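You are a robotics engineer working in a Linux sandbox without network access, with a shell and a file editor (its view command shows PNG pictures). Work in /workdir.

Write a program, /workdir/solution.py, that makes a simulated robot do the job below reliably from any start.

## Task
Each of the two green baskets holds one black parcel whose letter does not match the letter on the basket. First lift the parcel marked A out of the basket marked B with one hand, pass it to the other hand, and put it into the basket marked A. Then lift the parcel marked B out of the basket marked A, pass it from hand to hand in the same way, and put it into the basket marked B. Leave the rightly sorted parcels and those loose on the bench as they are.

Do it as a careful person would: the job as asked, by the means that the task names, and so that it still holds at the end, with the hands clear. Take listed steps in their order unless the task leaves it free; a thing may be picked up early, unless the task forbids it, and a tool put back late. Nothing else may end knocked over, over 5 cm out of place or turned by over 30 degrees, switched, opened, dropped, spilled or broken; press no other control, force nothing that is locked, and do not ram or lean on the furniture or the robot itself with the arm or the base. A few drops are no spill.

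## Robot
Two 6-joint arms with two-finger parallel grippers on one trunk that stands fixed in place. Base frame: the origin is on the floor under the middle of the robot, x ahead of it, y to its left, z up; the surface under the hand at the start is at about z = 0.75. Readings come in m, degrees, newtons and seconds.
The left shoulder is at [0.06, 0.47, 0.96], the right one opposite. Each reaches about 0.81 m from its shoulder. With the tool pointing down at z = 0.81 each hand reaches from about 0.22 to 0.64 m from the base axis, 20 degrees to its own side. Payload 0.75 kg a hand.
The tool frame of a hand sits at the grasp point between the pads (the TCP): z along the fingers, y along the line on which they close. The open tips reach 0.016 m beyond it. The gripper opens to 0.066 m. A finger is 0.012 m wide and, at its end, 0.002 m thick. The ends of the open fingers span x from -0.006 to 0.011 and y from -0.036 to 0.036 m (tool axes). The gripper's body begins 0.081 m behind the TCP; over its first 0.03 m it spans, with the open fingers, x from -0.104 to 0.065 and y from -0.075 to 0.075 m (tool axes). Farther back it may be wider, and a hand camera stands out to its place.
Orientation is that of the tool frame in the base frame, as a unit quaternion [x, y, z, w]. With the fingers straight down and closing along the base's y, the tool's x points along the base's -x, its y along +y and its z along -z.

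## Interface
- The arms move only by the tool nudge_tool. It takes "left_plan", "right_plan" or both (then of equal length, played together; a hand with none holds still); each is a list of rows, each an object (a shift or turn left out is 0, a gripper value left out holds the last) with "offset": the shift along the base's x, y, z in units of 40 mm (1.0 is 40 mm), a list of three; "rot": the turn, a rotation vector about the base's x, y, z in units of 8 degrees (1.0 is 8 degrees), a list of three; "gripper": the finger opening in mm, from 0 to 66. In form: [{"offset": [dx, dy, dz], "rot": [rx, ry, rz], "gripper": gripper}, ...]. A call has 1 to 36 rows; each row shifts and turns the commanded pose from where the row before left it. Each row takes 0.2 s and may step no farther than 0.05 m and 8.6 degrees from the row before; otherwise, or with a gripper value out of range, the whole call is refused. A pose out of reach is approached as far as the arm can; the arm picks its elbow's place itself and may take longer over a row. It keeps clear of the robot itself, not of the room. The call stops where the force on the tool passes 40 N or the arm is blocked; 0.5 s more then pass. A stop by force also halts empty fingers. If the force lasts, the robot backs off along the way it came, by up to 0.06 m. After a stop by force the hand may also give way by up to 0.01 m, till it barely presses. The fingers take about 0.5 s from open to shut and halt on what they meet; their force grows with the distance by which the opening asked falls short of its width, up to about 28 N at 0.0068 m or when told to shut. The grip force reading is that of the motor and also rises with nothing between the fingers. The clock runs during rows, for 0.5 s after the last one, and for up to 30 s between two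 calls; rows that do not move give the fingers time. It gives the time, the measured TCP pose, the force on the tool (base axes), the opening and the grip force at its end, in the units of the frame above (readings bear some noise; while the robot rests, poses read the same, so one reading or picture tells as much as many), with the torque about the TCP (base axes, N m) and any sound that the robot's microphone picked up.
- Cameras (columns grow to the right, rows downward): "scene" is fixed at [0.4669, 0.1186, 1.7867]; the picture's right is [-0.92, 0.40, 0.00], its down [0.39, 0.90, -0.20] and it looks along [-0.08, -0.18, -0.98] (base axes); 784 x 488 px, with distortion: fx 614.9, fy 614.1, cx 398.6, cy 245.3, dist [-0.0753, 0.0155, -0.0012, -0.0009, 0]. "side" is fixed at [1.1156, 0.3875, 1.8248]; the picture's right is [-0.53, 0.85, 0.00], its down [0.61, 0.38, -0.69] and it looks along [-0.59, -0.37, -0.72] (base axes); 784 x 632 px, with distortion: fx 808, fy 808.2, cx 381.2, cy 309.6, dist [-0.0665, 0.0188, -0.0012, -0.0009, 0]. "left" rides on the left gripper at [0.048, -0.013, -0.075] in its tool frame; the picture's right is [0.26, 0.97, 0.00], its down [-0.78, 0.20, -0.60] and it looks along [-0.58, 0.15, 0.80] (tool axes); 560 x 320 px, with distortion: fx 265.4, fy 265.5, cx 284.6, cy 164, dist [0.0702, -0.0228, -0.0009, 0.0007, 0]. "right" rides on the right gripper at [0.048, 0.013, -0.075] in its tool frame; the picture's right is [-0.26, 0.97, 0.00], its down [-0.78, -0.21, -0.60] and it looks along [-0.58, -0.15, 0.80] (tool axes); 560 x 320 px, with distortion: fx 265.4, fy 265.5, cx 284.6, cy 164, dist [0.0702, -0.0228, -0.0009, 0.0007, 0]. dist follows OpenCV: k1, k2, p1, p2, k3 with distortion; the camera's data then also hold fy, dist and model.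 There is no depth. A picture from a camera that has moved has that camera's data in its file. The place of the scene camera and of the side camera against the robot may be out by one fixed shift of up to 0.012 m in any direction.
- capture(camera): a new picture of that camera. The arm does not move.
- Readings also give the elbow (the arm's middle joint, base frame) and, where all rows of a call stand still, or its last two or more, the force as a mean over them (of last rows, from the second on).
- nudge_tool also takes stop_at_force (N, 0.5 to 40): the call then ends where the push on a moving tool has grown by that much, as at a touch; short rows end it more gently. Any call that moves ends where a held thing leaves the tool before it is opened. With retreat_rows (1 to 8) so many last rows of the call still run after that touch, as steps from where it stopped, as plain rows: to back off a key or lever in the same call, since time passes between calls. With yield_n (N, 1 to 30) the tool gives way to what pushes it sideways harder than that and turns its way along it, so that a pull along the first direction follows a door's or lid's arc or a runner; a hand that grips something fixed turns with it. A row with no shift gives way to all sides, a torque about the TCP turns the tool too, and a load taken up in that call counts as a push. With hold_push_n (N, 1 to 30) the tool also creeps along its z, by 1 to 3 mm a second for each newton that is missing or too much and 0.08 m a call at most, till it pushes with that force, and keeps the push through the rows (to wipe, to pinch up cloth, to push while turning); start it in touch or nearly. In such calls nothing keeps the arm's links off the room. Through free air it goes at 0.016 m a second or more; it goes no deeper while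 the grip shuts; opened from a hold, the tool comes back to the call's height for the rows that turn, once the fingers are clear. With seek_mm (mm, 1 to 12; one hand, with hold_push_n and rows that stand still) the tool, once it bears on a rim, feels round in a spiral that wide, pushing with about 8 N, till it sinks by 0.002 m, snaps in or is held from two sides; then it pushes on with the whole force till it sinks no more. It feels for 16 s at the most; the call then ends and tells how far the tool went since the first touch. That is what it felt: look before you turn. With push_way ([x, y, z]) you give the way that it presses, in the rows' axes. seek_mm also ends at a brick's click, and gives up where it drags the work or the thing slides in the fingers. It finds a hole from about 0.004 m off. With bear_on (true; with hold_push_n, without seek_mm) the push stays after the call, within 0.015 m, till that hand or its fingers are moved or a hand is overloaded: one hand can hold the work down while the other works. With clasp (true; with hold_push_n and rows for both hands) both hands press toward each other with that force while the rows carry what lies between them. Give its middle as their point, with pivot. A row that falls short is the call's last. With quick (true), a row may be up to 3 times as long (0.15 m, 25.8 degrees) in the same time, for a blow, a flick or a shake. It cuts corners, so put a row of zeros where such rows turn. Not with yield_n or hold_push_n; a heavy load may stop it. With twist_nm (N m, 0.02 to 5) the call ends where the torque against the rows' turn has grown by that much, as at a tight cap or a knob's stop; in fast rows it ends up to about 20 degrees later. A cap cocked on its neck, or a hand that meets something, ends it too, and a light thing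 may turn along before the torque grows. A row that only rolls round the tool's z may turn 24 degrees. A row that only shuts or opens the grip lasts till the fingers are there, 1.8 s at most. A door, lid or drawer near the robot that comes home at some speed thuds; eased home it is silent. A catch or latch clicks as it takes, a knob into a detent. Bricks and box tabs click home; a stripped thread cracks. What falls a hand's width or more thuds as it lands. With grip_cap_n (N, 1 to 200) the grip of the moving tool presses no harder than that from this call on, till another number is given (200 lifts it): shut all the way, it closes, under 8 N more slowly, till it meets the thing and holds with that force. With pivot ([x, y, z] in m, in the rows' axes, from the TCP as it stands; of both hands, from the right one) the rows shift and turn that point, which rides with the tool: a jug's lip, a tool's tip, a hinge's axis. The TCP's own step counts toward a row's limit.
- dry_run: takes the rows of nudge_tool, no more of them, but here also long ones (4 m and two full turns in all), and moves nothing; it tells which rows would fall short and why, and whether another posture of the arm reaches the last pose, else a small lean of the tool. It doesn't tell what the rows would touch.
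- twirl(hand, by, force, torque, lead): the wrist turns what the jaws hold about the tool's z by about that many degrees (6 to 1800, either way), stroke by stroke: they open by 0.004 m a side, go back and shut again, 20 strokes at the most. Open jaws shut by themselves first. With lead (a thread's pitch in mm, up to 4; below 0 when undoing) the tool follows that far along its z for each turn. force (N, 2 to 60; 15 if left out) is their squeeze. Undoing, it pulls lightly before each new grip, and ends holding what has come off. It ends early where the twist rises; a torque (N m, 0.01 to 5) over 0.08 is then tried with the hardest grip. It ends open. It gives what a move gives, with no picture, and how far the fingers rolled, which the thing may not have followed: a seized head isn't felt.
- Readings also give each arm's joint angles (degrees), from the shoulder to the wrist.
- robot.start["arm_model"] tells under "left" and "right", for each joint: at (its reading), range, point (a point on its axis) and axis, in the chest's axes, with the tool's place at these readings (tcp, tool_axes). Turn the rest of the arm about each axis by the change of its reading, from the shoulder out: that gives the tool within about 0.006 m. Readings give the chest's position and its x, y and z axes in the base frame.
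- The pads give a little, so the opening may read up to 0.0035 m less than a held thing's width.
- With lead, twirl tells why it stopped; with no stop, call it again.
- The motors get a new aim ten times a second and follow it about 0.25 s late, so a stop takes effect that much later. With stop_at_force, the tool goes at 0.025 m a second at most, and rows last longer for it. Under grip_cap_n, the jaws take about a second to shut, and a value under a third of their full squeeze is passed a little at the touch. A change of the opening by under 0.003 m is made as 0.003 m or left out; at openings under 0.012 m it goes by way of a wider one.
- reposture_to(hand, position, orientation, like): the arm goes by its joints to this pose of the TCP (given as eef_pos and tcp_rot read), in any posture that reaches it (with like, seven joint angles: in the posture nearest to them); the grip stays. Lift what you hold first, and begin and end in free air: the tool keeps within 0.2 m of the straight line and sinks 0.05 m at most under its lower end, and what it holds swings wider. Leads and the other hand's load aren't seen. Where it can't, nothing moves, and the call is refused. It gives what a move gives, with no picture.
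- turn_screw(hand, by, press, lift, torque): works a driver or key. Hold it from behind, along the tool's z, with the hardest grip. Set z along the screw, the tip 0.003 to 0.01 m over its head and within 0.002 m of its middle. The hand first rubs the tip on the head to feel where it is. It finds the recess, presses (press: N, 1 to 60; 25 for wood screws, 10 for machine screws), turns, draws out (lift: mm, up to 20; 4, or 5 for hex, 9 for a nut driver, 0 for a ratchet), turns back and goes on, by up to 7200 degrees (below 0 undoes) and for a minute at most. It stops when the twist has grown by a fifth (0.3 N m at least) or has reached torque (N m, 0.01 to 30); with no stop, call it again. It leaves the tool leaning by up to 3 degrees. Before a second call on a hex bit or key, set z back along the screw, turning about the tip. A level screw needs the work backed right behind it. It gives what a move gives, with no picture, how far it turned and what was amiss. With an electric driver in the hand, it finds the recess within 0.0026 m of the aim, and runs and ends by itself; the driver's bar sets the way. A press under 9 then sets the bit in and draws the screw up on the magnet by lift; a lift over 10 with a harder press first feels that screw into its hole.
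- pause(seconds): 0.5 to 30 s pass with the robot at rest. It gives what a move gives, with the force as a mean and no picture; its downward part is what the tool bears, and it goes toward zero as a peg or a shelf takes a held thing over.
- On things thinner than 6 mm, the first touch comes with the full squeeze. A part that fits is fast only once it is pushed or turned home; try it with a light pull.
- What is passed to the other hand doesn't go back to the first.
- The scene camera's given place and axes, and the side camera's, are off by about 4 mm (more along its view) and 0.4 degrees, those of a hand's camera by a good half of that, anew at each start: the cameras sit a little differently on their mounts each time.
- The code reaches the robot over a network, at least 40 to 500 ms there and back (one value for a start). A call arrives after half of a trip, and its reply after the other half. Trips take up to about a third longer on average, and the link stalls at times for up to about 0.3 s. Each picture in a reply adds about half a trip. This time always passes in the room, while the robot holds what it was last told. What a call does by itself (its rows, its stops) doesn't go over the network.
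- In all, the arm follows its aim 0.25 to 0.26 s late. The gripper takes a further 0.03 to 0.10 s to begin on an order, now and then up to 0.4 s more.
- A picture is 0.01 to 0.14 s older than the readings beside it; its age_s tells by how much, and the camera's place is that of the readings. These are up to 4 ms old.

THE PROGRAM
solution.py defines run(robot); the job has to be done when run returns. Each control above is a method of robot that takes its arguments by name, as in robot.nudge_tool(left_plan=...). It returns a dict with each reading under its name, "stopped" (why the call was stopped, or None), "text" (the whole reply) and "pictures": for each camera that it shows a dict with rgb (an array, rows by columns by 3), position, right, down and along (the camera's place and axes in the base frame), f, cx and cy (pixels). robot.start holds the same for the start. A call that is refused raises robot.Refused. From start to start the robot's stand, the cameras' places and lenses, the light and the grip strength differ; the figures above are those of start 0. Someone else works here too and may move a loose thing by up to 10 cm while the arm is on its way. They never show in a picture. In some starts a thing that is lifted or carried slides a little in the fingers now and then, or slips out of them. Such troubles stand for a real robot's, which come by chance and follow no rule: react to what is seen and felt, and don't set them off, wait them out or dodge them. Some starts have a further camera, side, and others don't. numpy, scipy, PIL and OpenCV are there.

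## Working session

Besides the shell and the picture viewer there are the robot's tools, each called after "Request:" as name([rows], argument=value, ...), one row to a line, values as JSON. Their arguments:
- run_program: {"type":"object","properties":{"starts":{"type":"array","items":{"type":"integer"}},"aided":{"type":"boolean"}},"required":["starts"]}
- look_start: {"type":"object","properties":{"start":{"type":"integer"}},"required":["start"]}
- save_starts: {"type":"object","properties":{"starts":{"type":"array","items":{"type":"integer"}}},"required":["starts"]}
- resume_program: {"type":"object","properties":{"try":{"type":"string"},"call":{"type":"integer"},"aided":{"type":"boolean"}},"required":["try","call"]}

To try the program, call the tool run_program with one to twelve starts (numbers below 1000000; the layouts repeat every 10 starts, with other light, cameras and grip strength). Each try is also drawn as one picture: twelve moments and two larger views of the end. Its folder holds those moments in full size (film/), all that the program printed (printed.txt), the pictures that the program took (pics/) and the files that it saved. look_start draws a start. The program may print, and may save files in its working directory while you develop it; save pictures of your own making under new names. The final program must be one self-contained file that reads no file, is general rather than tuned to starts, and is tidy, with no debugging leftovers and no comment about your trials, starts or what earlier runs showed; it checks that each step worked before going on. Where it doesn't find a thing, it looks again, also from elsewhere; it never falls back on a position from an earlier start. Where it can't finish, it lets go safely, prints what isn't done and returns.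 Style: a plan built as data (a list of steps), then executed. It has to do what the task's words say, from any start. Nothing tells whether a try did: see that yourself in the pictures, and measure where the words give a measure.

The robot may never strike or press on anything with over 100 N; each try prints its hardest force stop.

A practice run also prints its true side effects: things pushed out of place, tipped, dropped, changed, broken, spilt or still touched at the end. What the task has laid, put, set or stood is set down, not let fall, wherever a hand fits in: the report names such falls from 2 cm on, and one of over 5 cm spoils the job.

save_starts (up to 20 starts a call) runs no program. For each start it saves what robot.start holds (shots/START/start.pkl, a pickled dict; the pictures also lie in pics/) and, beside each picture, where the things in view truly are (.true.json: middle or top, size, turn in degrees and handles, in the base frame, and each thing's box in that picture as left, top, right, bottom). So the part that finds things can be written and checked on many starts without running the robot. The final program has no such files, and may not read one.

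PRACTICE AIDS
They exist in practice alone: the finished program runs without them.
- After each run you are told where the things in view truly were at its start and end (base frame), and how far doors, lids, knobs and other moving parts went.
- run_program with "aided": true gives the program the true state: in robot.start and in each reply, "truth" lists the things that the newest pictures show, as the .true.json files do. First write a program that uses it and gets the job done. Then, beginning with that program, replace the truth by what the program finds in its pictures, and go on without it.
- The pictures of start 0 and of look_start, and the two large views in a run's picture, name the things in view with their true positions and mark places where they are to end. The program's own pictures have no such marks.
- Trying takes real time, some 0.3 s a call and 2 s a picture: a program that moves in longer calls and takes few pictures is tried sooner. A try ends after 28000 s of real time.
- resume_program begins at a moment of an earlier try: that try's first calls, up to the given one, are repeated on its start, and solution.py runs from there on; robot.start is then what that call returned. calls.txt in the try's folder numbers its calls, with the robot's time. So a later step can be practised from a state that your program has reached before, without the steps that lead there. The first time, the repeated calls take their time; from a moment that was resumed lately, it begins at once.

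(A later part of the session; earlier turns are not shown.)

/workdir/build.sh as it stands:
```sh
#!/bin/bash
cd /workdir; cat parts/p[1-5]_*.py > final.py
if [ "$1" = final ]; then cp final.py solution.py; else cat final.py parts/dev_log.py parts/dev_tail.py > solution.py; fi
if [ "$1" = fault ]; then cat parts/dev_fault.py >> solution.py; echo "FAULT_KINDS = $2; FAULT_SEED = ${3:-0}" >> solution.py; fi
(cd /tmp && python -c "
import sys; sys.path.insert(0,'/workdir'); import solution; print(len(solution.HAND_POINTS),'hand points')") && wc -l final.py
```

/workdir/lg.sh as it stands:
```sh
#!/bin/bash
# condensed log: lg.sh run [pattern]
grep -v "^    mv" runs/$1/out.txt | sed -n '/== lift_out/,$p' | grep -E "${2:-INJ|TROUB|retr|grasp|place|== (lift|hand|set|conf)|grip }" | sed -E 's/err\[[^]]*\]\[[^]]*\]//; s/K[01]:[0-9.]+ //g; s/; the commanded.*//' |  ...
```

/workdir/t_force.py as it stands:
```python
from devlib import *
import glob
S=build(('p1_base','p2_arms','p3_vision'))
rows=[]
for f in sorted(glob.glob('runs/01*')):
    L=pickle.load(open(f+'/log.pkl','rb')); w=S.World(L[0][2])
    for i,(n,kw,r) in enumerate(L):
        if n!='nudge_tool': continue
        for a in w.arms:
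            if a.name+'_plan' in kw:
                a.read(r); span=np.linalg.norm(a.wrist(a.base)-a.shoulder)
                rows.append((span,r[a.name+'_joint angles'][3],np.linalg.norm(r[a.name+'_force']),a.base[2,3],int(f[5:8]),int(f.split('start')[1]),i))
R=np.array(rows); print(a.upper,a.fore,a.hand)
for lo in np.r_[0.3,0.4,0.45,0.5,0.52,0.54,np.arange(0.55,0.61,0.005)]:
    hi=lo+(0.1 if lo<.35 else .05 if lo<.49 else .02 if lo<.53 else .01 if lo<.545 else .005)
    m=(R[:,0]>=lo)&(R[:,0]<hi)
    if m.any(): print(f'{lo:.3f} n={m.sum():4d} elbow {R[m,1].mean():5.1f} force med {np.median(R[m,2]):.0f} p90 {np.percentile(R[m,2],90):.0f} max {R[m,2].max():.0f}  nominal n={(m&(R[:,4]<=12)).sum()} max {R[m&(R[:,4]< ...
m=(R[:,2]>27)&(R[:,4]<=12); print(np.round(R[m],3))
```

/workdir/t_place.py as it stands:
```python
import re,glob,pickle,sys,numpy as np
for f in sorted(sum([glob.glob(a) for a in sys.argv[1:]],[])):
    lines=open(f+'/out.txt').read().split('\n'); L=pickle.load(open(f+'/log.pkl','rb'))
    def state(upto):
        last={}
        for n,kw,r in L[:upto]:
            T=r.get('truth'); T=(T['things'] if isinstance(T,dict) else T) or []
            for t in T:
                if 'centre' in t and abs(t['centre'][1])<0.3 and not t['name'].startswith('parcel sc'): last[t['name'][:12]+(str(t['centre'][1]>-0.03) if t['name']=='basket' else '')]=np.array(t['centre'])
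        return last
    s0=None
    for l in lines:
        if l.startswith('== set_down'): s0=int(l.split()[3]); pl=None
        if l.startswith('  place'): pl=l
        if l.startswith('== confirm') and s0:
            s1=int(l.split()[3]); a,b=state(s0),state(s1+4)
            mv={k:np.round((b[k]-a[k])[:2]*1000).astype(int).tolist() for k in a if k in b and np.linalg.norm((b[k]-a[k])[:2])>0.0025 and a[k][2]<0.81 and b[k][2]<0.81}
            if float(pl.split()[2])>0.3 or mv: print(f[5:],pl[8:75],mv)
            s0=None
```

```bash
cd /workdir && cat parts/p5_job.py
```

```text
# ---------------------------------------------------------------- the job

class Transfer:
    """One parcel's way from the wrong basket to the right one."""

    def __init__(self, parcel, source, target, giver, receiver):
        self.parcel, self.source, self.target, self.giver, self.receiver = parcel, source, target, giver, receiver
        self.passed, self.lost, self.done = False, False, False
        self.bad_grips, self.bad_places, self.doubts = [], [], 0


class Job:
    """The steps of the plan. Each raises Trouble unless it has seen or felt that it worked."""

    HELD = spread_of((3, 0.7, 3), (1.5, 3, 1.5))
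    NUDGED = spread_of((2, 2, 0), (0, 0, 1))

    def __init__(self, robot):
        self.robot, self.world = robot, World(robot.start)
        self.arms, self.planner = self.world.arms, Planner(self.world)
        self.mover, self.transfers = Mover(robot, self.arms), {}

    # -- small acts

    def picture(self, camera):
        return self.world.view(camera, self.robot.capture(camera=camera)["pictures"][camera])

    def look(self, camera):
        return self.world.update(self.picture(camera))

    def fixed_cameras(self):
        return [name for name in ("scene", "side") if name in self.world.cameras]

    def nearer(self, point):
        return min(self.arms, key=lambda arm: np.linalg.norm(arm.shoulder - point))

    def other(self, arm):
        return self.arms[1 - self.arms.index(arm)]

    def park(self, *arms):
        """Raise the hands clear of the rims and take them out to their own sides."""
        goals = {}
        for arm in arms:
            pose, goal = arm.pose(), rigid((arm.shoulder[0] + 0.3, arm.shoulder[1], BENCH_HEIGHT + 0.27), DOWN)
            if np.linalg.norm(pose[:3, 3] - goal[:3, 3]) > 0.05:
                goals[arm] = [shifted(pose, UP * max(BENCH_HEIGHT + 0.17 - pose[2, 3], 0)), goal]
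        if goals:
            self.mover.move(goals, step=0.04, within=0.05)

    def look_at(self, arm, point, way, distance=0.27):
        self.park(self.other(arm))
        self.mover.move({arm: [self.planner.viewpoint(arm, point, way, distance)]}, within=0.02)
        return self.picture(arm.name)

    def holds(self, arm, parcel):
        return 0.6 * min(parcel.size()) < arm.opening < min(parcel.size()[1] + 0.014, FULL_OPENING - 0.002)

    def check_hold(self, parcel):
        if not self.holds(parcel.parent, parcel):
            raise Trouble("the parcel has left the fingers")

    def carry(self, parcel, poses, **how):
        self.mover.move({parcel.parent: poses}, **how)
        self.check_hold(parcel)
        self.world.allow_for_slide(parcel)

    def take(self, arm, parcel):
        """Shut the fingers on a parcel, which then rides with this hand, squared up by its jaws.

        A second hand has hold of it only if its fingers stop about as far apart as those of the first.
        """
        self.mover.grip(arm, 0)
        if not self.holds(arm, parcel) or (parcel.parent in self.arms and arm.opening < parcel.parent.opening - 0.0028):
            self.mover.grip(arm, FULL_OPENING)
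            return False
        self.world.belief.observe(parcel.shape_slots[1], arm.opening - parcel.size()[1], 0.0015)
        grip = inverse(parcel.pose()) @ arm.pose()
        grip = rigid(rotation=about(2, np.pi * (grip[1, 1] > 0))) @ grip
        parcel.attach(arm, inverse(grip_pose(*grip_numbers(grip))), self.HELD)
        return True

    def withdraw(self, arm):
        """Draw an open hand off the parcel that the other one holds."""
        away = unit((arm.pose() - self.other(arm).pose())[:3, 3] * (1, 1, 0))
        self.mover.move({arm: [shifted(arm.pose(), 0.015 * UP + 0.06 * away)]}, step=0.015, within=0.03)

    def look_at_held(self, parcel, arm):
        self.check_hold(parcel)
        self.look(arm.name)

    def allow_for_nudges(self):
        for body in self.world.baskets + self.world.resting():
            self.world.belief.loosen(body.slots, self.NUDGED)

    def creep(self, arm, goal):
        """Go to a pose in short stages; False as soon as something holds the hand back."""
        start = arm.pose()
        stages = int(np.linalg.norm(goal[:3, 3] - start[:3, 3]) / 0.016) + 1
        for share in np.arange(1, stages + 1) / stages:
            stage = shifted(goal, (start[:3, 3] - goal[:3, 3]) * (1 - share))
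            self.mover.move({arm: [stage]}, step=0.008, within=np.inf)
            if abs((arm.pose()[:3, 3] - stage[:3, 3]) @ goal[:3, 2]) > 0.008:
                self.mover.relax(arm)
                return False
        return True

    # -- finding things

    def study(self, basket, point, distance):
        """Look at a point in a basket from over the basket's middle, and read and add what shows."""
        arm = self.nearer(basket.middle())
        over = basket.middle() + 0.03 * unit(arm.shoulder - basket.middle()) + UP * 0.2
        view = self.look_at(arm, point, point - over, distance)
        self.world.update(view)
        self.world.discover(view)
        self.world.read_letters(view)

    def contents(self, basket):
        return [parcel for parcel in self.world.resting() if self.world.basket_of(parcel) is basket]

    def overviews(self):
        """Views of the whole bench: from the fixed cameras first, then from each raised hand."""
        for camera in self.fixed_cameras():
            yield self.picture(camera)
        for arm in self.arms:
            ahead = np.array([arm.shoulder[0] + 0.4, 0, BENCH_HEIGHT])
            yield self.look_at(arm, ahead, (0.25, -0.25 * arm.side, -1), 0.6)

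    def read_basket(self, basket, points):
        """Look at the given points of a basket, then at its parcels and its card till their letters are clear."""
        for point in points:
            self.study(basket, point, 0.3)
        for parcel in self.contents(basket):
            self.study(basket, parcel.middle(), 0.26)
        for point in basket.walls():
            if abs(basket.looks_like_a) < 0.4:
                self.study(basket, point if basket.card is None else basket.card_corners().mean(0), 0.25)
        for parcel in self.contents(basket):
            if abs(parcel.looks_like_a) < 0.25:
                self.study(basket, parcel.middle(), 0.2)

    def survey(self):
        """Find the baskets and their parcels, read all letters and tell which two parcels are misplaced.

        A repeated survey also looks into each basket toward all of its sides.
        """
        world, repeated = self.world, bool(self.world.baskets)
        self.park(*self.arms)
        for arm in self.arms:
            self.mover.grip(arm, FULL_OPENING)
        view = next((view for view in self.overviews() if repeated or world.find_baskets(view)), None)
        if view is None:
            raise Trouble("the two baskets are not in view")
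        cut_off = world.discover(view)
        world.read_letters(view)
        for basket in world.baskets:
            sides = [(wall + basket.middle()) / 2 - 0.04 * UP for wall in basket.walls() if repeated]
            self.read_basket(basket, [point for point in cut_off if basket.contains(point)] + sides)
        marked_b, marked_a = sorted(world.baskets, key=lambda basket: basket.looks_like_a)
        if marked_a.looks_like_a - marked_b.looks_like_a < 0.3:
            raise Trouble("the baskets' letters can't be read")
        for letter, source, target in (("A", marked_b, marked_a), ("B", marked_a, marked_b)):
            parcel = max(self.contents(source), key=lambda one: one.evidence(letter), default=None)
            if not parcel or parcel.evidence(letter) < 0.1:
                raise Trouble(f"no misplaced parcel marked {letter} is in view")
            giver = self.nearer(source.middle())
            self.transfers[letter] = Transfer(parcel, source, target, giver, self.other(giver))

    def find_again(self, transfer):
        """Seek a parcel that has fallen or been moved: from the fixed cameras, then from all round its likely place."""
        parcel, search = transfer.parcel, Search(self.world, transfer.parcel)
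        transfer.lost = True
        self.park(*self.arms)
        self.allow_for_nudges()
        for camera in self.fixed_cameras():
            search.add(self.picture(camera))
        for angle in (RANDOM.uniform() + np.arange(3)) * 120 * DEG:
            point = search.likeliest()
            over = (self.world.nearest_basket(point).middle() + point) / 2 + about(2, angle) @ (0.11, 0, 0.24)
            search.add(self.look_at(self.nearer(point), point, point - over, 0.3))
        if not search.settle():
            raise Trouble("the parcel can't be found")
        for slant in (0.45, -0.45):
            point = parcel.middle()
            self.world.update(self.look_at(self.nearer(point), point, slant * parcel.pose()[:3, 0] - UP, 0.24))
        transfer.lost = False

    # -- the steps for one parcel

    def lift_out(self, letter):
        transfer = self.transfers[letter]
        parcel = transfer.parcel
        if parcel.parent in self.arms:
            return
        if transfer.lost:
            self.find_again(transfer)
        for _ in range(4):
            planned_for = parcel.pose()
            arm, grip, opening = self.choose_grip(transfer)
            self.park(self.other(arm))
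            if self.line_up(arm, transfer, grip, opening, planned_for):
                break
        else:
            raise Trouble("the parcel keeps moving")
        goal = parcel.pose() @ grip
        reached = self.creep(arm, goal)
        self.allow_for_nudges()
        if not (reached and self.take(arm, parcel)):
            transfer.bad_grips.append(goal[:3, 3])
            raise Trouble("the fingers did not get round the parcel")
        transfer.passed, transfer.doubts = transfer.passed and arm is transfer.receiver, 0
        self.carry(parcel, [shifted(arm.pose(), self.planner.carry_lift(parcel, parcel.pose()))], step=0.015)

    def choose_grip(self, transfer):
        """Hand, grip and opening for a resting parcel: by the hand whose turn it is, unless that gets at it badly."""
        due = transfer.receiver if transfer.passed else transfer.giver
        options = {arm: self.planner.grasp(arm, transfer.parcel, transfer.bad_grips) for arm in self.arms}
        arm = min(self.arms, key=lambda one: options[one][0] + 2.5 * (one is not due))
        cost, grip, opening = options[arm]
        if cost > 12:
            transfer.lost = True
            raise Trouble("there is no room to grip the parcel")
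        return arm, grip, opening

    def line_up(self, arm, transfer, grip, opening, planned_for):
        """Bring the fingers just over their grip, watching the parcel; False if it has been moved meanwhile."""
        parcel = transfer.parcel
        self.mover.grip(arm, opening)
        over = shifted(parcel.pose() @ grip, UP * 0.14)
        self.mover.move({arm: [shifted(arm.pose(), UP * max(over[2, 3] - 0.02 - arm.pose()[2, 3], 0)), over]})
        for gap in (0.035, 0.008):
            goal = parcel.pose() @ grip
            way = unit(UP - goal[:3, 1] * goal[2, 1])
            rise = parcel.vertices()[:, 2].max() + gap + 0.016 - goal[2, 3]
            self.mover.move({arm: [shifted(goal, way * rise)]}, step=0.012, within=0.004)
            view = self.picture(arm.name)
            match = self.world.update(view).get(parcel, 1.0)
            if match < 0.78 - 0.14 * min(transfer.doubts, 2) or self.world.filled(view, parcel) < 0.85:
                transfer.lost, transfer.doubts = True, transfer.doubts + 1
                raise Trouble("the parcel is not where it was")
            change = inverse(planned_for) @ parcel.pose()
            if np.linalg.norm(change[:3, 3]) > 0.012 or change[0, 0] < np.cos(10 * DEG):
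                return False
        return True

    def hand_over(self, letter):
        transfer = self.transfers[letter]
        parcel, giver, receiver = transfer.parcel, transfer.giver, transfer.receiver
        if transfer.passed:
            return
        if parcel.parent is not giver or not self.join_hands(transfer):
            if self.recover(letter):
                self.set_down(letter, transfer.source)
            raise Trouble("the parcel can't be passed as it is held and has to be taken anew")
        self.mover.grip(giver, FULL_OPENING)
        transfer.passed = self.holds(receiver, parcel)
        self.withdraw(giver)
        self.check_hold(parcel)

    def join_hands(self, transfer):
        """Hold the parcel out and bring the second hand onto its free end; True if that hand has hold of it."""
        parcel, receiver, planner = transfer.parcel, transfer.receiver, self.planner
        self.mover.grip(receiver, FULL_OPENING)
        meeting = planner.meeting(parcel, receiver, transfer.source)
        self.carry(parcel, [meeting @ inverse(parcel.local())], step=0.02, within=0.008)
        self.look("scene")
        for back in (0.11, 0.065, 0.04):
            stage = parcel.pose() @ planner.second_grip(parcel) @ rigid((0, 0, -back))
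            self.mover.move({receiver: [stage]}, within=0.005)
            self.look_at_held(parcel, receiver)
        grip = planner.second_grip(parcel)
        room = grip[0, 3] - inverse(parcel.local())[0, 3] > 0.036
        return room and self.creep(receiver, parcel.pose() @ grip) and self.take(receiver, parcel)

    def set_down(self, letter, basket=None):
        transfer = self.transfers[letter]
        parcel, basket, planner = transfer.parcel, basket or transfer.target, self.planner
        arm, numbers = parcel.parent, None
        opening = min(arm.opening + 0.011, FULL_OPENING)
        waiting = next((one.parcel for one in self.transfers.values() if one is not transfer and not one.done), None)
        for lowered in (0.0, 0.05):
            numbers = planner.place(parcel, basket, opening, transfer.bad_places, waiting, numbers)[0]
            dipped, hand = planner.landing(parcel, numbers, 1.0)
            over = shifted(hand, planner.carry_lift(parcel, dipped) - UP * lowered)
            self.carry(parcel, [over], step=0.02, within=0.006)
            self.park(self.other(arm))
            self.look_at_held(parcel, arm)
            self.look("scene")
        numbers = planner.place(parcel, basket, opening, transfer.bad_places, waiting, numbers)[0]
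        arc = [planner.landing(parcel, numbers, rest)[1] for rest in (1.0, 0.75, 0.5, 0.25, 0.0)]
        self.carry(parcel, [shifted(arc[0], UP * 0.02)], step=0.012, within=0.004)
        self.carry(parcel, arc + [shifted(arc[-1], -UP * 0.004)], step=0.006, within=np.inf)
        short = arm.pose()[2, 3] - arc[-1][2, 3]
        if 0.002 < short < 0.02:
            self.carry(parcel, [shifted(arc[-1], -UP * 0.002)], step=0.006, within=np.inf)
            short = arm.pose()[2, 3] - arc[-1][2, 3]
        self.mover.relax(arm)
        self.allow_for_nudges()
        if short > 0.014:
            transfer.bad_places.append(numbers)
            raise Trouble("something is in the way of setting the parcel down")
        self.mover.grip(arm, opening)
        parcel.attach(self.world.bench, rigid((*numbers[:2], Basket.FLOOR), about(2, numbers[2])), self.world.RESTING)
        self.mover.move({arm: [shifted(arm.pose(), UP * 0.06)]}, step=0.01, within=0.03)

    def confirm(self, letter):
        """See, with the hands out of the way, that the parcel lies in its basket."""
        transfer = self.transfers[letter]
        parcel, target = transfer.parcel, transfer.target
        self.park(*self.arms)
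        if self.look("scene").get(parcel, 0.0) < 0.6:
            self.find_again(transfer)
        if self.world.basket_of(parcel) is not target or parcel.middle()[2] > target.middle()[2] + 0.02:
            raise Trouble("the parcel does not lie in its basket")
        transfer.done = True

    # -- when a step fails

    def recover(self, letter):
        """Make the hands safe for another go; True if the parcel is still held."""
        transfer = self.transfers[letter]
        parcel, holder = transfer.parcel, transfer.parcel.parent
        if holder in self.arms and self.holds(holder, parcel):
            if np.linalg.norm(self.other(holder).pose()[:3, 3] - parcel.middle()) < 0.15:
                self.mover.grip(self.other(holder), FULL_OPENING)
                self.withdraw(self.other(holder))
            self.park(self.other(holder))
            self.carry(parcel, [shifted(holder.pose(), np.maximum(self.planner.carry_lift(parcel, parcel.pose()), 0))])
            return True
        if holder in self.arms:
            parcel.attach(self.world.bench, rigid((*parcel.middle()[:2], Basket.FLOOR)), self.world.TUMBLED)
            transfer.lost = True
        self.park(*self.arms)
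        for arm in self.arms:
            self.mover.grip(arm, FULL_OPENING)
        return False

    def let_go(self):
        """Lay down whatever is still held in the basket nearest to its arm, and clear the hands."""
        for _ in range(3):
            try:
                for letter, transfer in self.transfers.items():
                    holder = transfer.parcel.parent
                    if holder in self.arms and self.recover(letter):
                        self.set_down(letter, self.world.nearest_basket(holder.shoulder))
                self.park(*self.arms)
                return
            except Trouble as trouble:
                print(f"letting go: {trouble}")


PLAN = [("survey",)] + [(step, letter) for letter in "AB" for step in ("lift_out", "hand_over", "set_down", "confirm")]
MOST_SETBACKS = {"survey": 2, "lift_out": 14, "hand_over": 8, "set_down": 8, "confirm": 4}


def execute(job, plan):
    """Work through the plan; gives the steps left undone. With a parcel out of hand, it goes back to lifting that."""
    index, upset, setbacks = 0, False, Counter()
    while index < len(plan) and setbacks[plan[index]] <= MOST_SETBACKS[plan[index][0]]:
        letter = plan[index][1:]
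        try:
            if upset and letter and not job.recover(*letter):
                index = plan.index(("lift_out", *letter))
            getattr(job, plan[index][0])(*letter)
            index, upset = index + 1, False
        except Trouble as trouble:
            print(f"{' '.join(plan[index])}: {trouble}")
            setbacks[plan[index]] += 1
            upset = True
    return plan[index:]


def run(robot):
    job = Job(robot)
    undone = execute(job, PLAN)
    job.let_go()
    print("Not done: " + ", ".join(map(" ".join, undone)) if undone else "Both parcels lie in their baskets.")
```

```bash
cd /workdir && cat parts/dev_log.py parts/dev_tail.py t_first.py
```

```text
# ================= dev only
import builtins, pickle, traceback, time as _time
_OUT = open('out.txt', 'w')
LOG = []
def dbg(*a): builtins.print(*a, file=_OUT, flush=True)
class Proxy:
    def __init__(s, robot):
        s.robot = robot; s.start = robot.start; s.Refused = robot.Refused; s.last = robot.start; s.truth = robot.start.get('truth')
        LOG.append(('start', None, robot.start))
    def __getattr__(s, name):
        def f(**kw):
            r = getattr(s.robot, name)(**kw)
            LOG.append((name, kw, r))
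            if name == 'capture': s.truth = r.get('truth')
            else:
                s.last = r
                odd = [k for k in r if 'reach' in k or 'sound' in k]
                if r['stopped'] or odd: dbg('   !!', r['stopped'], [(k, r[k]) for k in odd])
            return r
        return f


_run = run
def _tr(T): return (T['things'] if isinstance(T, dict) else T) or []
def run(robot):
    robot = Proxy(robot); snaps = []; t0 = _time.process_time()
    def wrap(cls, name, after):
        f = getattr(cls, name)
        def g(self, *a, **k):
            r = f(self, *a, **k); after(self, r, *a, **k); return r
        setattr(cls, name, g)
    def mm(v): return np.round(np.array(v) * 1000).astype(int)
    def dg(v): return np.round(np.array(v) / DEG, 1)
    def short(w, b): return ('K%d' % w.baskets.index(b)) if b in w.baskets else 'p%d' % round(b.nominal[0] * 1000)
    def pic(self, camera, f=Job.picture):
        v = f(self, camera); v.name = camera; v.rgb = LOG[-1][2]['pictures'][camera]['rgb']; v.n = len(LOG) - 1
        snaps.append((v.n, camera, pickle.dumps(_plain(self.world)))); return v
    Job.picture = pic
    def draw(w, view):
        im = view.rgb[..., ::-1].copy(); h = np.isnan(view.maps['green']); im[h] //= 2; im[h, 2] += 30
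        for o in w.outlines(view, w.baskets + w.parcels):
            for p in o.pixels: cv2.circle(im, tuple(int(round(x)) for x in p), 1, (0, 255, 255) if o.body in w.parcels else (255, 0, 255), -1)
        if im.shape[0] > 320 and w.baskets:
            c = view.pixels(np.mean([b.middle() for b in w.baskets], 0)[None])[0]
            x = int(np.clip(c[0] - 280, 0, im.shape[1] - 560)); y = int(np.clip(c[1] - 160, 0, im.shape[0] - 320)); im = im[y:y + 320, x:x + 560]
        cv2.imwrite('o%03d_%s.jpg' % (view.n, view.name), im)
    def upd(w, m, view):
        fr = view.frame.parent or view.frame; x = w.belief.mean[fr.slots]; extra = ''
        T = [t for t in _tr(robot.truth) if 'size' in t and 'parcel' in t['name']]
        for p in w.parcels:
            if p in m and T and (p.parent is not w.bench or any(p is t.parcel for t in JOB[0].transfers.values())):
                t = min(T, key=lambda t: np.linalg.norm(p.middle() - t['centre']))
                extra += f" | {short(w,p)} d{mm(p.middle()-t['centre'])} yaw{(heading(p.pose()[:3,0])/DEG-t['yaw']+90)%180-90:.0f} tilt{np.arccos(min(1,p.pose()[2,2]))/DEG:.0f}/{t['tilt']} sz{mm(p.size())}"
        dbg(f"  look {view.n} {view.name} err{mm(x[:3])}{dg(x[3:])}", ' '.join(f'{short(w,b)}:{v:.2f}' for b, v in m.items()), extra); draw(w, view)
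    wrap(World, 'update', upd)
    def settled(se, r):
        p = se.parcel; T = [t for t in _tr(robot.truth) if t['name'].startswith('11 by 5')]
        dbg(f'  retrieve {short(se.world,p)} -> {r} at {mm(p.middle())} x {np.round(p.pose()[:3,0],2)} z {np.round(p.pose()[:3,2],2)} size {mm(p.size())}', [(mm(t['centre']), t['yaw'], t['tilt']) for t in T])
    wrap(Search, 'settle', settled)
    wrap(Search, 'likeliest', lambda se, r: dbg('  likeliest', mm(r)))
    wrap(World, 'filled', lambda w, r, view, p: dbg(f'    filled {short(w,p)} {r:.2f}'))
    def br(*a, f=best_rectangle):
        r = f(*a); dbg(f'    rectangle {r[0]:.2f} {mm(r[1][:2,3])}'); return r
    globals()['best_rectangle'] = br
    wrap(World, 'discover', lambda w, r, view: (dbg('  cut', mm(r)) if r else 0, draw(w, view)))
    wrap(Planner, 'grasp', lambda s, r, arm, p, *a: dbg(f'  grasp {arm.name} cost {r[0]:.2f} tcp {mm((p.pose()@r[1])[:3,3])} rel {mm(r[1][:3,3])} z {np.round(r[1][:3,2],2)} open {mm(r[2])}'))
    wrap(Planner, 'place', lambda s, r, p, b, *a: dbg(f'  place cost {r[1]:.2f} at {mm(r[0][:2]-b.middle()[:2])} ang {dg(r[0][2:])} grip {mm(grip_numbers(inverse(p.local()))[:2])} {dg(grip_numbers(inverse(p.local()))[2])}'))
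    wrap(Planner, 'meeting', lambda s, r, *a: dbg(f'  meeting {mm(r[:3,3])} x {np.round(r[:3,0],2)}'))
    wrap(Mover, 'grip', lambda s, r, arm, o: dbg(f'  grip {arm.name} {mm(o)} -> {arm.opening*1000:.1f}') if o == 0 else 0)
    def fol(s, r, readings, step):
        if step <= 0.012:
            for a, P in readings.items(): dbg(f"    mv {len(LOG)-1} {a.name} to {mm(P[-1][:3,3])} err {mm(a.base[:3,3]-P[-1][:3,3])} F {np.round(robot.last[a.name+'_force'])}")
    wrap(Mover, 'follow', fol)
    wrap(Job, 'survey', lambda j, r: dbg('  letters', ' '.join(f'{short(j.world, b)}:{b.looks_like_a:.2f}{mm(b.size()) if b in j.world.parcels else str()}' for b in j.world.baskets + j.world.parcels), 'bench', mm(j.world.floor() - .004)))
    JOB = []; wrap(Job, '__init__', lambda j, r, *a: JOB.append(j))
    for name in ('survey', 'lift_out', 'hand_over', 'set_down', 'confirm', 'find_again', 'recover'):
        def mk(f, name):
            def g(self, *a, **k):
                dbg(f"== {name} call {len(LOG)-1} t={robot.last['time_s']:.0f}")
                try: return f(self, *a, **k)
                except Trouble as e: dbg('  TROUBLE', name, e); raise
            return g
        setattr(Job, name, mk(getattr(Job, name), name))
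    try: _run(robot)
    except Exception: dbg(traceback.format_exc()); print('CRASH')
    dbg(f"end t={robot.last['time_s']:.0f} cpu {_time.process_time()-t0:.0f}")
    pickle.dump(LOG, open('log.pkl', 'wb')); pickle.dump(snaps, open('snaps.pkl', 'wb'))
def _plain(root):
    table, ids = [], {}
    def enc(o):
        if isinstance(o, (Frame, Belief, World)):
            if id(o) not in ids:
                ids[id(o)] = len(table); table.append(None); table[ids[id(o)]] = (type(o).__name__, {k: enc(v) for k, v in vars(o).items()})
            return ('@', ids[id(o)])
        if isinstance(o, list): return [enc(v) for v in o]
        if isinstance(o, dict): return {k: enc(v) for k, v in o.items()}
        return o
    enc(root); return table
# baskets and parcels from the first pictures of logged runs, each camera on its own
from devlib import *
import glob
S=build(('p1_base','p2_arms','p3_vision','p4_plan','p5_job')); mm=lambda v:np.round(np.array(v)*1000).astype(int)
for f in sorted(sum([glob.glob(a) for a in sys.argv[1:]],[])):
    L=pickle.load(open(f+'/log.pkl','rb')); T=things(L[0][2].get('truth') or []); seen=set(); last=L[0][2]
    for n,kw,r in L[1:14]:
        if n=='nudge_tool': last=r; continue
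        c=kw['camera']
        if c in seen or (c!='scene' and '019' not in f): continue
        seen.add(c); w=S.World(L[0][2])
        for a in w.arms: a.read(last)
        v=w.view(c,r['pictures'][c]); t0=time.process_time(); ok=w.find_baskets(v); cut=w.discover(v) if ok else []
        B=[t for t in T if t['name']=='basket']
        print(f[5:],c,ok,round(time.process_time()-t0,1),[(mm(min((b.middle()-t['centre'] for t in B),key=np.linalg.norm))[:2].tolist(),round(np.degrees(S.heading(b.pose()[:3,0])))) for b in w.baskets if B],sorted(tuple(mm(p.size()[:2]).tolist()) for p in w.parcels),len(cut))
```

```bash
cd /workdir && ./build.sh && awk 'length>120{print FILENAME": "FNR}' parts/p*.py
```

```text
363 hand points
1535 final.py
```

Request:
run_program(starts=[200,201,202,203,204,205])

```text
start 200: the program ran to its end; ended at 166 s after 104 calls; force stops 0; side effects: none; picture: runs/020_start200/film.png
truly, at the start (base frame, m): 11 by 5 by 3 cm boxed parcel middle [0.42, -0.13, 0.77], turned -90.0 degrees; basket middle [0.48, 0.13, 0.799], turned -90.0 degrees; 11 by 5 by 4 cm bundled parcel middle [0.47, 0.11, 0.775], turned -90.0 degrees; basket middle [0.48, -0.151, 0.8], turned -90.0 degrees; 11 by 7 by 5 cm bundled parcel middle [0.371, 0.081, 0.778], turned -91.0 degrees; parcel scale tare button middle [0.364, 0.305, 0.769], slid to -0.0 (shut 0.0, open 0.002); 13 by 7 by 5 cm bundled parcel middle [0.55, -0.192, 0.778], turned -92.0 degrees; 8 by 6 by 3 cm boxed parcel middle [0.575, 0.185, 0.767], turned -90.0 degrees; parcel scale middle [0.45, 0.36, 0.759], turned -90.0 degrees
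truly, at the end (base frame, m): 11 by 5 by 3 cm boxed parcel middle [0.408, 0.195, 0.77], turned -172.0 degrees; basket middle [0.48, 0.13, 0.799], turned -90.0 degrees; 11 by 5 by 4 cm bundled parcel middle [0.425, -0.112, 0.775], turned -30.0 degrees; basket middle [0.48, -0.151, 0.8], turned -90.0 degrees; unsealed soft mailer middle [0.42, 0.618, 0.765], turned -90.0 degrees; parcel scale middle [0.45, 0.36, 0.759], turned -90.0 degrees; parcel scale tare button middle [0.364, 0.305, 0.769], slid to -0.0 (shut 0.0, open 0.002); 13 by 6 by 4 cm bundled parcel middle [0.576, -0.391, 0.772], turned -62.0 degrees; label printer print key middle [0.652, 0.6, 0.833], slid to -0.0 (shut 0.0, open 0.002); 10 by 8 by 4 cm soft parcel middle [0.65, -0.543, 0.768], turned -55.0 degrees; 13 by 7 by 5 cm bundled parcel middle [0.55, -0.192, 0.778], turned -92.0 degrees; 11 by 7 by 3 cm soft parcel middle [0.682, -0.364, 0.763], turned -133.0 degrees; 8 by 6 by 3 cm boxed parcel middle [0.575, 0.185, 0.767], turned -90.0 degrees; 9 by 7 by 4 cm soft parcel middle [0.731, -0.48, 0.783], turned -23.0 degrees
truly, parts that move: parcel scale tare button slides from 0 (shut) to 2 (open) mm: -0 at the start, -0 to -0 on the way, -0 at the end; label printer print key slides from 0 (shut) to 2 (open) mm: -0 at the start, -0 to -0 on the way, -0 at the end; label printer power key slides from 0 (shut) to 2 (open) mm: -0 at the start, -0 to -0 on the way, -0 at the end
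Both parcels lie in their baskets.

start 201: the program ran to its end; ended at 235 s after 130 calls; force stops 0; side effects: none; picture: runs/020_start201/film.png
truly, at the start (base frame, m): 11 by 5 by 3 cm boxed parcel middle [0.42, -0.18, 0.77], turned -90.0 degrees; basket middle [0.48, 0.08, 0.799], turned -90.0 degrees; 11 by 5 by 4 cm bundled parcel middle [0.47, 0.06, 0.775], turned -90.0 degrees; basket middle [0.48, -0.201, 0.8], turned -90.0 degrees; 11 by 7 by 5 cm bundled parcel middle [0.371, 0.031, 0.778], turned -91.0 degrees; parcel scale tare button middle [0.364, 0.255, 0.769], slid to -0.0 (shut 0.0, open 0.002); 13 by 7 by 5 cm bundled parcel middle [0.55, -0.242, 0.778], turned -92.0 degrees; parcel scale middle [0.45, 0.31, 0.759], turned -90.0 degrees; 8 by 6 by 3 cm boxed parcel middle [0.575, 0.135, 0.767], turned -90.0 degrees; 13 by 6 by 4 cm bundled parcel middle [0.576, -0.441, 0.772], turned -62.0 degrees
truly, at the end (base frame, m): 11 by 5 by 3 cm boxed parcel middle [0.565, 0.037, 0.77], turned 88.0 degrees; basket middle [0.48, 0.08, 0.799], turned -90.0 degrees; 11 by 5 by 4 cm bundled parcel middle [0.43, -0.162, 0.775], turned -19.0 degrees; basket middle [0.48, -0.201, 0.8], turned -90.0 degrees; unsealed soft mailer middle [0.42, 0.568, 0.765], turned -90.0 degrees; parcel scale middle [0.45, 0.31, 0.759], turned -90.0 degrees; parcel scale tare button middle [0.364, 0.255, 0.769], slid to -0.0 (shut 0.0, open 0.002); 13 by 6 by 4 cm bundled parcel middle [0.576, -0.441, 0.772], turned -62.0 degrees; 13 by 7 by 5 cm bundled parcel middle [0.55, -0.242, 0.778], turned -92.0 degrees; 10 by 8 by 4 cm soft parcel middle [0.65, -0.593, 0.768], turned -55.0 degrees; 11 by 7 by 3 cm soft parcel middle [0.682,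 -0.414, 0.763], turned -133.0 degrees
truly, parts that move: parcel scale tare button slides from 0 (shut) to 2 (open) mm: -0 at the start, -0 to -0 on the way, -0 at the end; label printer print key slides from 0 (shut) to 2 (open) mm: -0 at the start, -0 to -0 on the way, -0 at the end; label printer power key slides from 0 (shut) to 2 (open) mm: -0 at the start, -0 to -0 on the way, -0 at the end
lift_out A: stopped in row 5 (right hand): the held thing left the tool; the commanded pose is now the measured one
Both parcels lie in their baskets.

start 202: the program ran to its end; ended at 189 s after 103 calls; force stops 0; side effects: none; picture: runs/020_start202/film.png
truly, at the start (base frame, m): 11 by 5 by 3 cm boxed parcel middle [0.37, -0.13, 0.77], turned -90.0 degrees; basket middle [0.43, 0.13, 0.799], turned -90.0 degrees; 11 by 5 by 4 cm bundled parcel middle [0.42, 0.11, 0.775], turned -90.0 degrees; basket middle [0.43, -0.151, 0.8], turned -90.0 degrees; 11 by 7 by 5 cm bundled parcel middle [0.321, 0.081, 0.778], turned -91.0 degrees; 13 by 7 by 5 cm bundled parcel middle [0.5, -0.192, 0.778], turned -92.0 degrees; parcel scale tare button middle [0.314, 0.305, 0.769], slid to -0.0 (shut 0.0, open 0.002); 8 by 6 by 3 cm boxed parcel middle [0.525, 0.185, 0.767], turned -90.0 degrees; parcel scale middle [0.4, 0.36, 0.759], turned -90.0 degrees; 13 by 6 by 4 cm bundled parcel middle [0.526, -0.391, 0.772], turned -62.0 degrees; 11 by 7 by 3 cm soft parcel middle [0.632, -0.364, 0.763], turned -133.0 degrees; 8 by 6 by 2 cm boxed parcel middle [0.692, -0.184, 0.761], turned -56.0 degrees
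truly, at the end (base frame, m): 11 by 5 by 3 cm boxed parcel middle [0.517, 0.078, 0.77], turned -94.0 degrees; basket middle [0.43, 0.129, 0.799], turned -90.0 degrees; 11 by 5 by 4 cm bundled parcel middle [0.375, -0.114, 0.775], turned 163.0 degrees; basket middle [0.43, -0.151, 0.8], turned -90.0 degrees; parcel scale middle [0.4, 0.36, 0.759], turned -90.0 degrees; unsealed soft mailer middle [0.37, 0.618, 0.765], turned -90.0 degrees; parcel scale tare button middle [0.314, 0.305, 0.769], slid to -0.0 (shut 0.0, open 0.002); 13 by 6 by 4 cm bundled parcel middle [0.526, -0.391, 0.772], turned -62.0 degrees; label printer print key middle [0.602, 0.6, 0.833], slid to -0.0 (shut 0.0, open 0.002); 10 by 8 by 4 cm soft parcel middle [0.6, -0.543, 0.768], turned -55.0 degrees; label printer power key middle [0.602, 0.68, 0.833], slid to -0.0 (shut 0.0, open 0.002); 11 by 7 by 3 cm soft parcel middle [0.632, -0.364, 0.763], turned -133.0 degrees; 13 by 7 by 5 cm bundled parcel middle [0.5, -0.192, 0.778], turned -92.0 degrees; 9 by 7 by 4 cm soft parcel middle [0.681, -0.48, 0.783], turned -23.0 degrees; 9 by 9 by 4 cm bundled parcel middle [0.648, -0.625, 0.776], turned -13.0 degrees; 8 by 6 by 3 cm boxed parcel middle [0.525, 0.185, 0.767], turned -90.0 degrees
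truly, parts that move: parcel scale tare button slides from 0 (shut) to 2 (open) mm: -0 at the start, -0 to -0 on the way, -0 at the end; label printer print key slides from 0 (shut) to 2 (open) mm: -0 at the start, -0 to -0 on the way, -0 at the end; label printer power key slides from 0 (shut) to 2 (open) mm: -0 at the start, -0 to -0 on the way, -0 at the end
Both parcels lie in their baskets.

start 203: the program ran to its end; ended at 311 s after 164 calls; force stops 0; side effects: none; picture: runs/020_start203/film.png
truly, at the start (base frame, m): 11 by 5 by 3 cm boxed parcel middle [0.42, -0.13, 0.77], turned -90.0 degrees; basket middle [0.48, 0.13, 0.799], turned -90.0 degrees; 11 by 5 by 4 cm bundled parcel middle [0.47, 0.11, 0.775], turned -90.0 degrees; basket middle [0.48, -0.151, 0.8], turned -90.0 degrees; 11 by 7 by 5 cm bundled parcel middle [0.371, 0.081, 0.778], turned -91.0 degrees; 13 by 7 by 5 cm bundled parcel middle [0.55, -0.192, 0.778], turned -92.0 degrees; parcel scale tare button middle [0.364, 0.305, 0.769], slid to -0.0 (shut 0.0, open 0.002); parcel scale middle [0.45, 0.36, 0.759], turned -90.0 degrees; 8 by 6 by 3 cm boxed parcel middle [0.575, 0.185, 0.767], turned -90.0 degrees; 13 by 6 by 4 cm bundled parcel middle [0.576, -0.391, 0.772], turned -62.0 degrees
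truly, at the end (base frame, m): 11 by 5 by 3 cm boxed parcel middle [0.551, 0.088, 0.77], turned 82.0 degrees; basket middle [0.48, 0.13, 0.799], turned -90.0 degrees; 11 by 5 by 4 cm bundled parcel middle [0.459, -0.128, 0.775], turned -125.0 degrees; basket middle [0.48, -0.151, 0.8], turned -90.0 degrees; parcel scale middle [0.45, 0.36, 0.759], turned -90.0 degrees; unsealed soft mailer middle [0.42, 0.618, 0.765], turned -90.0 degrees; parcel scale tare button middle [0.364, 0.305, 0.769], slid to -0.0 (shut 0.0, open 0.002); 13 by 6 by 4 cm bundled parcel middle [0.576, -0.391, 0.772], turned -62.0 degrees; label printer print key middle [0.652, 0.6, 0.833], slid to -0.0 (shut 0.0, open 0.002); 10 by 8 by 4 cm soft parcel middle [0.65, -0.543, 0.768], turned -55.0 degrees; 13 by 7 by 5 cm bundled parcel middle [0.55, -0.192, 0.778], turned -92.0 degrees; 11 by 7 by 3 cm soft parcel middle [0.682, -0.364, 0.763], turned -133.0 degrees; 8 by 6 by 3 cm boxed parcel middle [0.575, 0.185, 0.767], turned -90.0 degrees; 9 by 7 by 4 cm soft parcel middle [0.731, -0.48, 0.783], turned -23.0 degrees
truly, parts that move: parcel scale tare button slides from 0 (shut) to 2 (open) mm: -0 at the start, -0 to -0 on the way, -0 at the end; label printer print key slides from 0 (shut) to 2 (open) mm: -0 at the start, -0 to -0 on the way, -0 at the end
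lift_out B: stopped in row 6 (left hand): the held thing left the tool; the commanded pose is now the measured one
lift_out B: stopped in row 6 (left hand): the held thing left the tool; the commanded pose is now the measured one
Both parcels lie in their baskets.

start 204: the program ran to its end; ended at 205 s after 107 calls; force stops 0; side effects: none; picture: runs/020_start204/film.png
truly, at the start (base frame, m): 11 by 5 by 3 cm boxed parcel middle [0.42, -0.18, 0.77], turned -90.0 degrees; basket middle [0.48, 0.08, 0.799], turned -90.0 degrees; 11 by 5 by 4 cm bundled parcel middle [0.47, 0.06, 0.775], turned -90.0 degrees; basket middle [0.48, -0.201, 0.8], turned -90.0 degrees; 11 by 7 by 5 cm bundled parcel middle [0.371, 0.031, 0.778], turned -91.0 degrees; parcel scale tare button middle [0.364, 0.255, 0.769], slid to -0.0 (shut 0.0, open 0.002); 13 by 7 by 5 cm bundled parcel middle [0.55, -0.242, 0.778], turned -92.0 degrees; 8 by 6 by 3 cm boxed parcel middle [0.575, 0.135, 0.767], turned -90.0 degrees; parcel scale middle [0.45, 0.31, 0.759], turned -90.0 degrees
truly, at the end (base frame, m): 11 by 5 by 3 cm boxed parcel middle [0.568, 0.033, 0.77], turned 91.0 degrees; basket middle [0.48, 0.08, 0.799], turned -90.0 degrees; 11 by 5 by 4 cm bundled parcel middle [0.432, -0.167, 0.775], turned -16.0 degrees; basket middle [0.48, -0.201, 0.8], turned -90.0 degrees; unsealed soft mailer middle [0.42, 0.568, 0.765], turned -90.0 degrees; parcel scale middle [0.45, 0.31, 0.759], turned -90.0 degrees; parcel scale tare button middle [0.364, 0.255, 0.769], slid to -0.0 (shut 0.0, open 0.002); 13 by 6 by 4 cm bundled parcel middle [0.576, -0.441, 0.772], turned -62.0 degrees; 13 by 7 by 5 cm bundled parcel middle [0.55, -0.242, 0.778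], turned -92.0 degrees; 10 by 8 by 4 cm soft parcel middle [0.65, -0.593, 0.768], turned -55.0 degrees; 11 by 7 by 3 cm soft parcel middle [0.682, -0.414, 0.763], turned -133.0 degrees
truly, parts that move: parcel scale tare button slides from 0 (shut) to 2 (open) mm: -0 at the start, -0 to -0 on the way, -0 at the end; label printer print key slides from 0 (shut) to 2 (open) mm: -0 at the start, -0 to -0 on the way, -0 at the end; label printer power key slides from 0 (shut) to 2 (open) mm: -0 at the start, -0 to -0 on the way, -0 at the end
Both parcels lie in their baskets.

start 205: the program ran to its end; ended at 191 s after 102 calls; force stops 0; side effects: none; picture: runs/020_start205/film.png
truly, at the start (base frame, m): 11 by 5 by 3 cm boxed parcel middle [0.37, -0.13, 0.77], turned -90.0 degrees; basket middle [0.43, 0.13, 0.799], turned -90.0 degrees; 11 by 5 by 4 cm bundled parcel middle [0.42, 0.11, 0.775], turned -90.0 degrees; basket middle [0.43, -0.151, 0.8], turned -90.0 degrees; 13 by 7 by 5 cm bundled parcel middle [0.5, -0.192, 0.778], turned -92.0 degrees; 11 by 7 by 5 cm bundled parcel middle [0.321, 0.081, 0.778], turned -91.0 degrees; parcel scale tare button middle [0.314, 0.305, 0.769], slid to -0.0 (shut 0.0, open 0.002); 13 by 6 by 4 cm bundled parcel middle [0.526, -0.391, 0.772], turned -62.0 degrees; 8 by 6 by 3 cm boxed parcel middle [0.525, 0.185, 0.767], turned -90.0 degrees; parcel scale middle [0.4, 0.36, 0.759], turned -90.0 degrees
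truly, at the end (base frame, m): 11 by 5 by 3 cm boxed parcel middle [0.38, 0.204, 0.77], turned 5.0 degrees; basket middle [0.43, 0.13, 0.799], turned -90.0 degrees; 11 by 5 by 4 cm bundled parcel middle [0.386, -0.12, 0.775], turned 168.0 degrees; basket middle [0.43, -0.151, 0.8], turned -90.0 degrees; parcel scale middle [0.4, 0.36, 0.759], turned -90.0 degrees; unsealed soft mailer middle [0.37, 0.618, 0.765], turned -90.0 degrees; parcel scale tare button middle [0.314, 0.305, 0.769], slid to -0.0 (shut 0.0, open 0.002); 13 by 6 by 4 cm bundled parcel middle [0.526, -0.391, 0.772], turned -62.0 degrees; label printer print key middle [0.602, 0.6, 0.833], slid to -0.0 (shut 0.0, open 0.002); 10 by 8 by 4 cm soft parcel middle [0.6, -0.543, 0.768], turned -55.0 degrees; label printer power key middle [0.602, 0.68, 0.833], slid to -0.0 (shut 0.0, open 0.002); 11 by 7 by 3 cm soft parcel middle [0.632, -0.364, 0.763], turned -133.0 degrees; 13 by 7 by 5 cm bundled parcel middle [0.5, -0.192, 0.778], turned -92.0 degrees; 9 by 7 by 4 cm soft parcel middle [0.681, -0.48, 0.783], turned -23.0 degrees; 9 by 9 by 4 cm bundled parcel middle [0.648, -0.625, 0.776], turned -13.0 degrees; 8 by 6 by 3 cm boxed parcel middle [0.525, 0.185, 0.767], turned -90.0 degrees
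truly, parts that move: parcel scale tare button slides from 0 (shut) to 2 (open) mm: -0 at the start, -0 to -0 on the way, -0 at the end; label printer print key slides from 0 (shut) to 2 (open) mm: -0 at the start, -0 to -0 on the way, -0 at the end; label printer power key slides from 0 (shut) to 2 (open) mm: -0 at the start, -0 to -0 on the way, -0 at the end; label printer lid turns from 0 (shut) to 105 (open) degrees: -0 at the start, -0 to -0 on the way, -0 at the end
Both parcels lie in their baskets.
```

View /workdir/runs/020_start203/film.png

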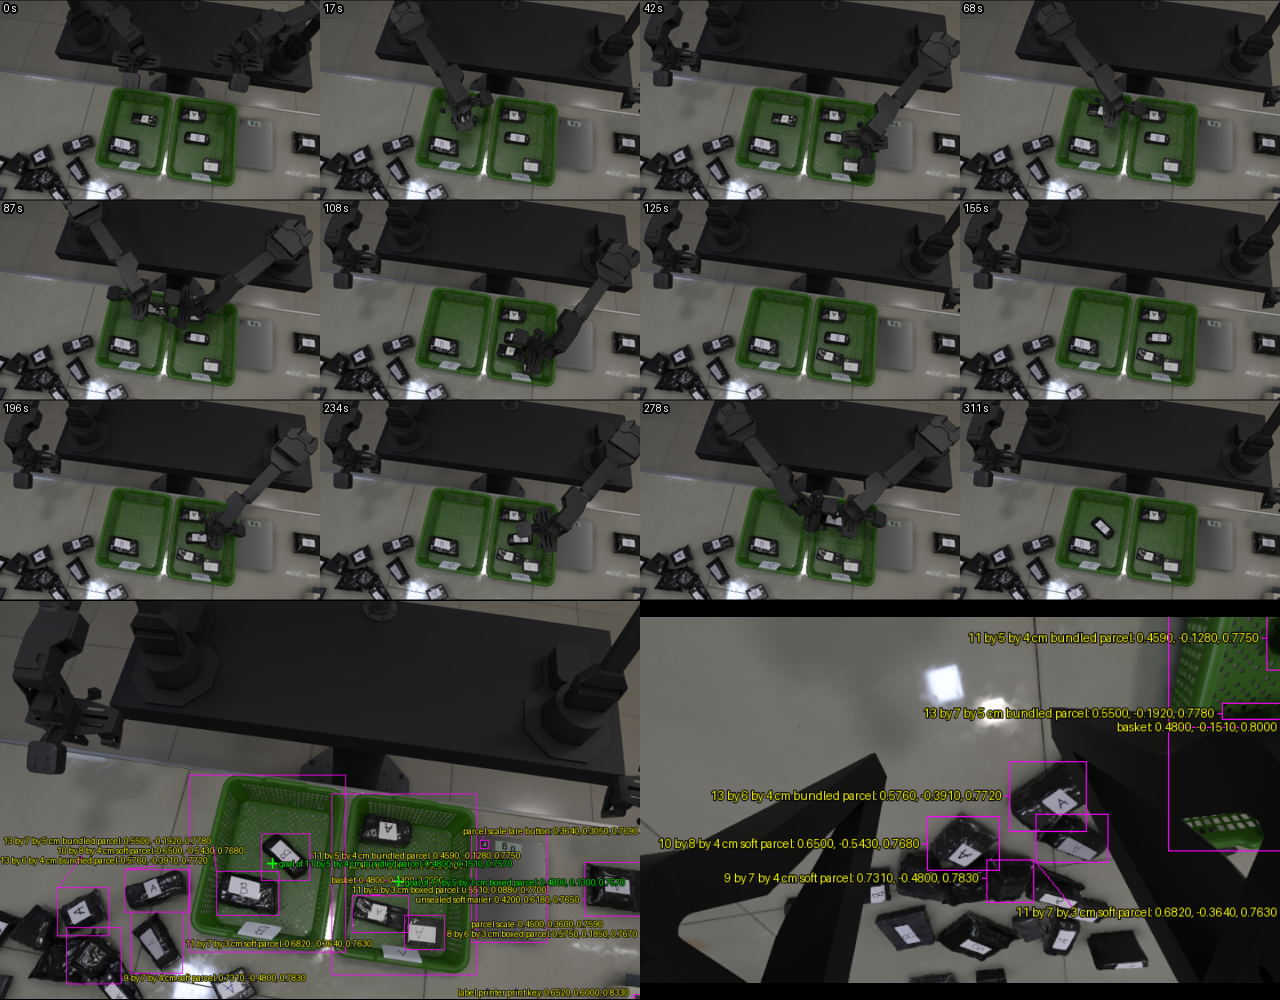

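```bash
cd /workdir && python t_place.py 'runs/020*'; python t_force.py 'runs/020*' 2>&1 | tail -20; ./lg.sh 020_start203 | cut -c1-200 | grep -v ' mv ' | head -120
```

```text
020_start200 cost 2.79 at [-68  69] ang [185.9  -7.7  45.3] grip [34 23] 43.6 {}
020_start201 cost 1.85 at [ 85 -45] ang [ 88.  -10.9   9.4] grip [35 27] 32.9 {}
020_start202 cost 3.00 at [ 88 -45] ang [ 88.  -12.4   8.5] grip [38 25] 41.7 {}
020_start203 cost 2.46 at [ 71 -44] ang [ 80.3 -11.8  11.5] grip [37 24] 37.4 {}
020_start204 cost 2.28 at [ 85 -47] ang [ 88.1 -12.1   9. ] grip [36 27] 34.9 {}
020_start205 cost 2.29 at [-52  73] ang [182.2  -9.7  37. ] grip [35 23] 38.2 {}
 [  0.554  59.3    28.709   0.879  12.      4.     98.   ]
 [  0.555  58.4    28.343   0.79   12.      4.    104.   ]
 [  0.572  49.8    28.062   0.942  12.      7.     16.   ]
 [  0.564  53.9    30.041   0.941  12.      7.     18.   ]
 [  0.583  42.8    32.035   0.935  12.      7.     54.   ]
 [  0.568  52.1    27.086   0.916  12.      7.     70.   ]
 [  0.554  58.8    30.44    0.922  12.      7.     82.   ]
 [  0.582  44.     29.674   0.936  12.      7.     97.   ]
 [  0.568  52.1    28.093   0.792  12.      7.    106.   ]
 [  0.569  51.1    27.343   0.98   12.      9.      5.   ]
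 [  0.574  48.5    27.364   0.945  12.      9.      7.   ]
 [  0.573  49.2    30.231   0.943  12.      9.     18.   ]
 [  0.573  49.2    29.585   0.943  12.      9.     20.   ]
 [  0.552  60.     28.311   0.924  12.      9.     21.   ]
 [  0.566  53.1    27.858   0.929  12.      9.     48.   ]
 [  0.56   56.     28.356   0.93   12.      9.     89.   ]
 [  0.598  30.     34.536   0.943  12.      9.     92.   ]
 [  0.592  36.4    36.77    0.936  12.      9.     93.   ]
 [  0.57   50.4    33.942   0.885  12.      9.     97.   ]
 [  0.571  50.     32.004   0.791  12.      9.    103.   ]]
== lift_out call 23 t=44
  grasp left cost 9.70 tcp [426 -78 780] rel [41  0 26] z [-0.27 -0.27 -0.92] open 65
  grasp right cost 0.23 tcp [426 -86 779] rel [34  0 26] z [-0.09 -0.   -1.  ] open 66
  grip right 0 -> 46.0
== hand_over call 35 t=68
  grip left 0 -> 45.8
== set_down call 51 t=94
  place cost 2.46 at [ 71 -44] ang [ 80.3 -11.8  11.5] grip [37 24] 37.4
== confirm call 64 t=120
== lift_out call 66 t=124
  grasp left cost 0.31 tcp [476 150 781] rel [-33   0  28] z [ 0.11 -0.   -0.99] open 66
  grasp right cost 14.40 tcp [477  77 792] rel [41  0 38] z [-0.39  0.33 -0.86] open 65
  grip left 0 -> 50.2
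  TROUBLE lift_out stopped in row 6 (left hand): the held thing left the tool
== lift_out call 80 t=154
  retrieve p108 -> True at [472 126 769] x [ 0.08 -1.   -0.01] z [ 0.   -0.01  1.  ] size [107  45  45] []
  grasp left cost 0.44 tcp [469 160 778] rel [-33   0  27] z [ 0.08 -0.01 -1.  ] open 66
  grasp right cost 16.80 tcp [476  87 788] rel [41  0 37] z [-0.39  0.35 -0.85] open 65
  grip left 0 -> 50.2
  TROUBLE lift_out stopped in row 6 (left hand): the held thing left the tool
== lift_out call 107 t=209
  retrieve p108 -> True at [474 133 769] x [ 0.18 -0.98  0.  ] z [0. 0. 1.] size [107  45  45] []
  grasp left cost 0.43 tcp [468 168 777] rel [-33   0  28] z [ 0.06 -0.   -1.  ] open 66
  grasp right cost 22.17 tcp [482  96 789] rel [41  0 37] z [-0.48  0.39 -0.79] open 66
  grip left 0 -> 49.6
== hand_over call 131 t=261
  grip right 0 -> 49.6
== set_down call 148 t=283
  place cost 0.04 at [-20  24] ang [-125.8   -0.2   12.4] grip [33 34] 36.9
== confirm call 162 t=307
```

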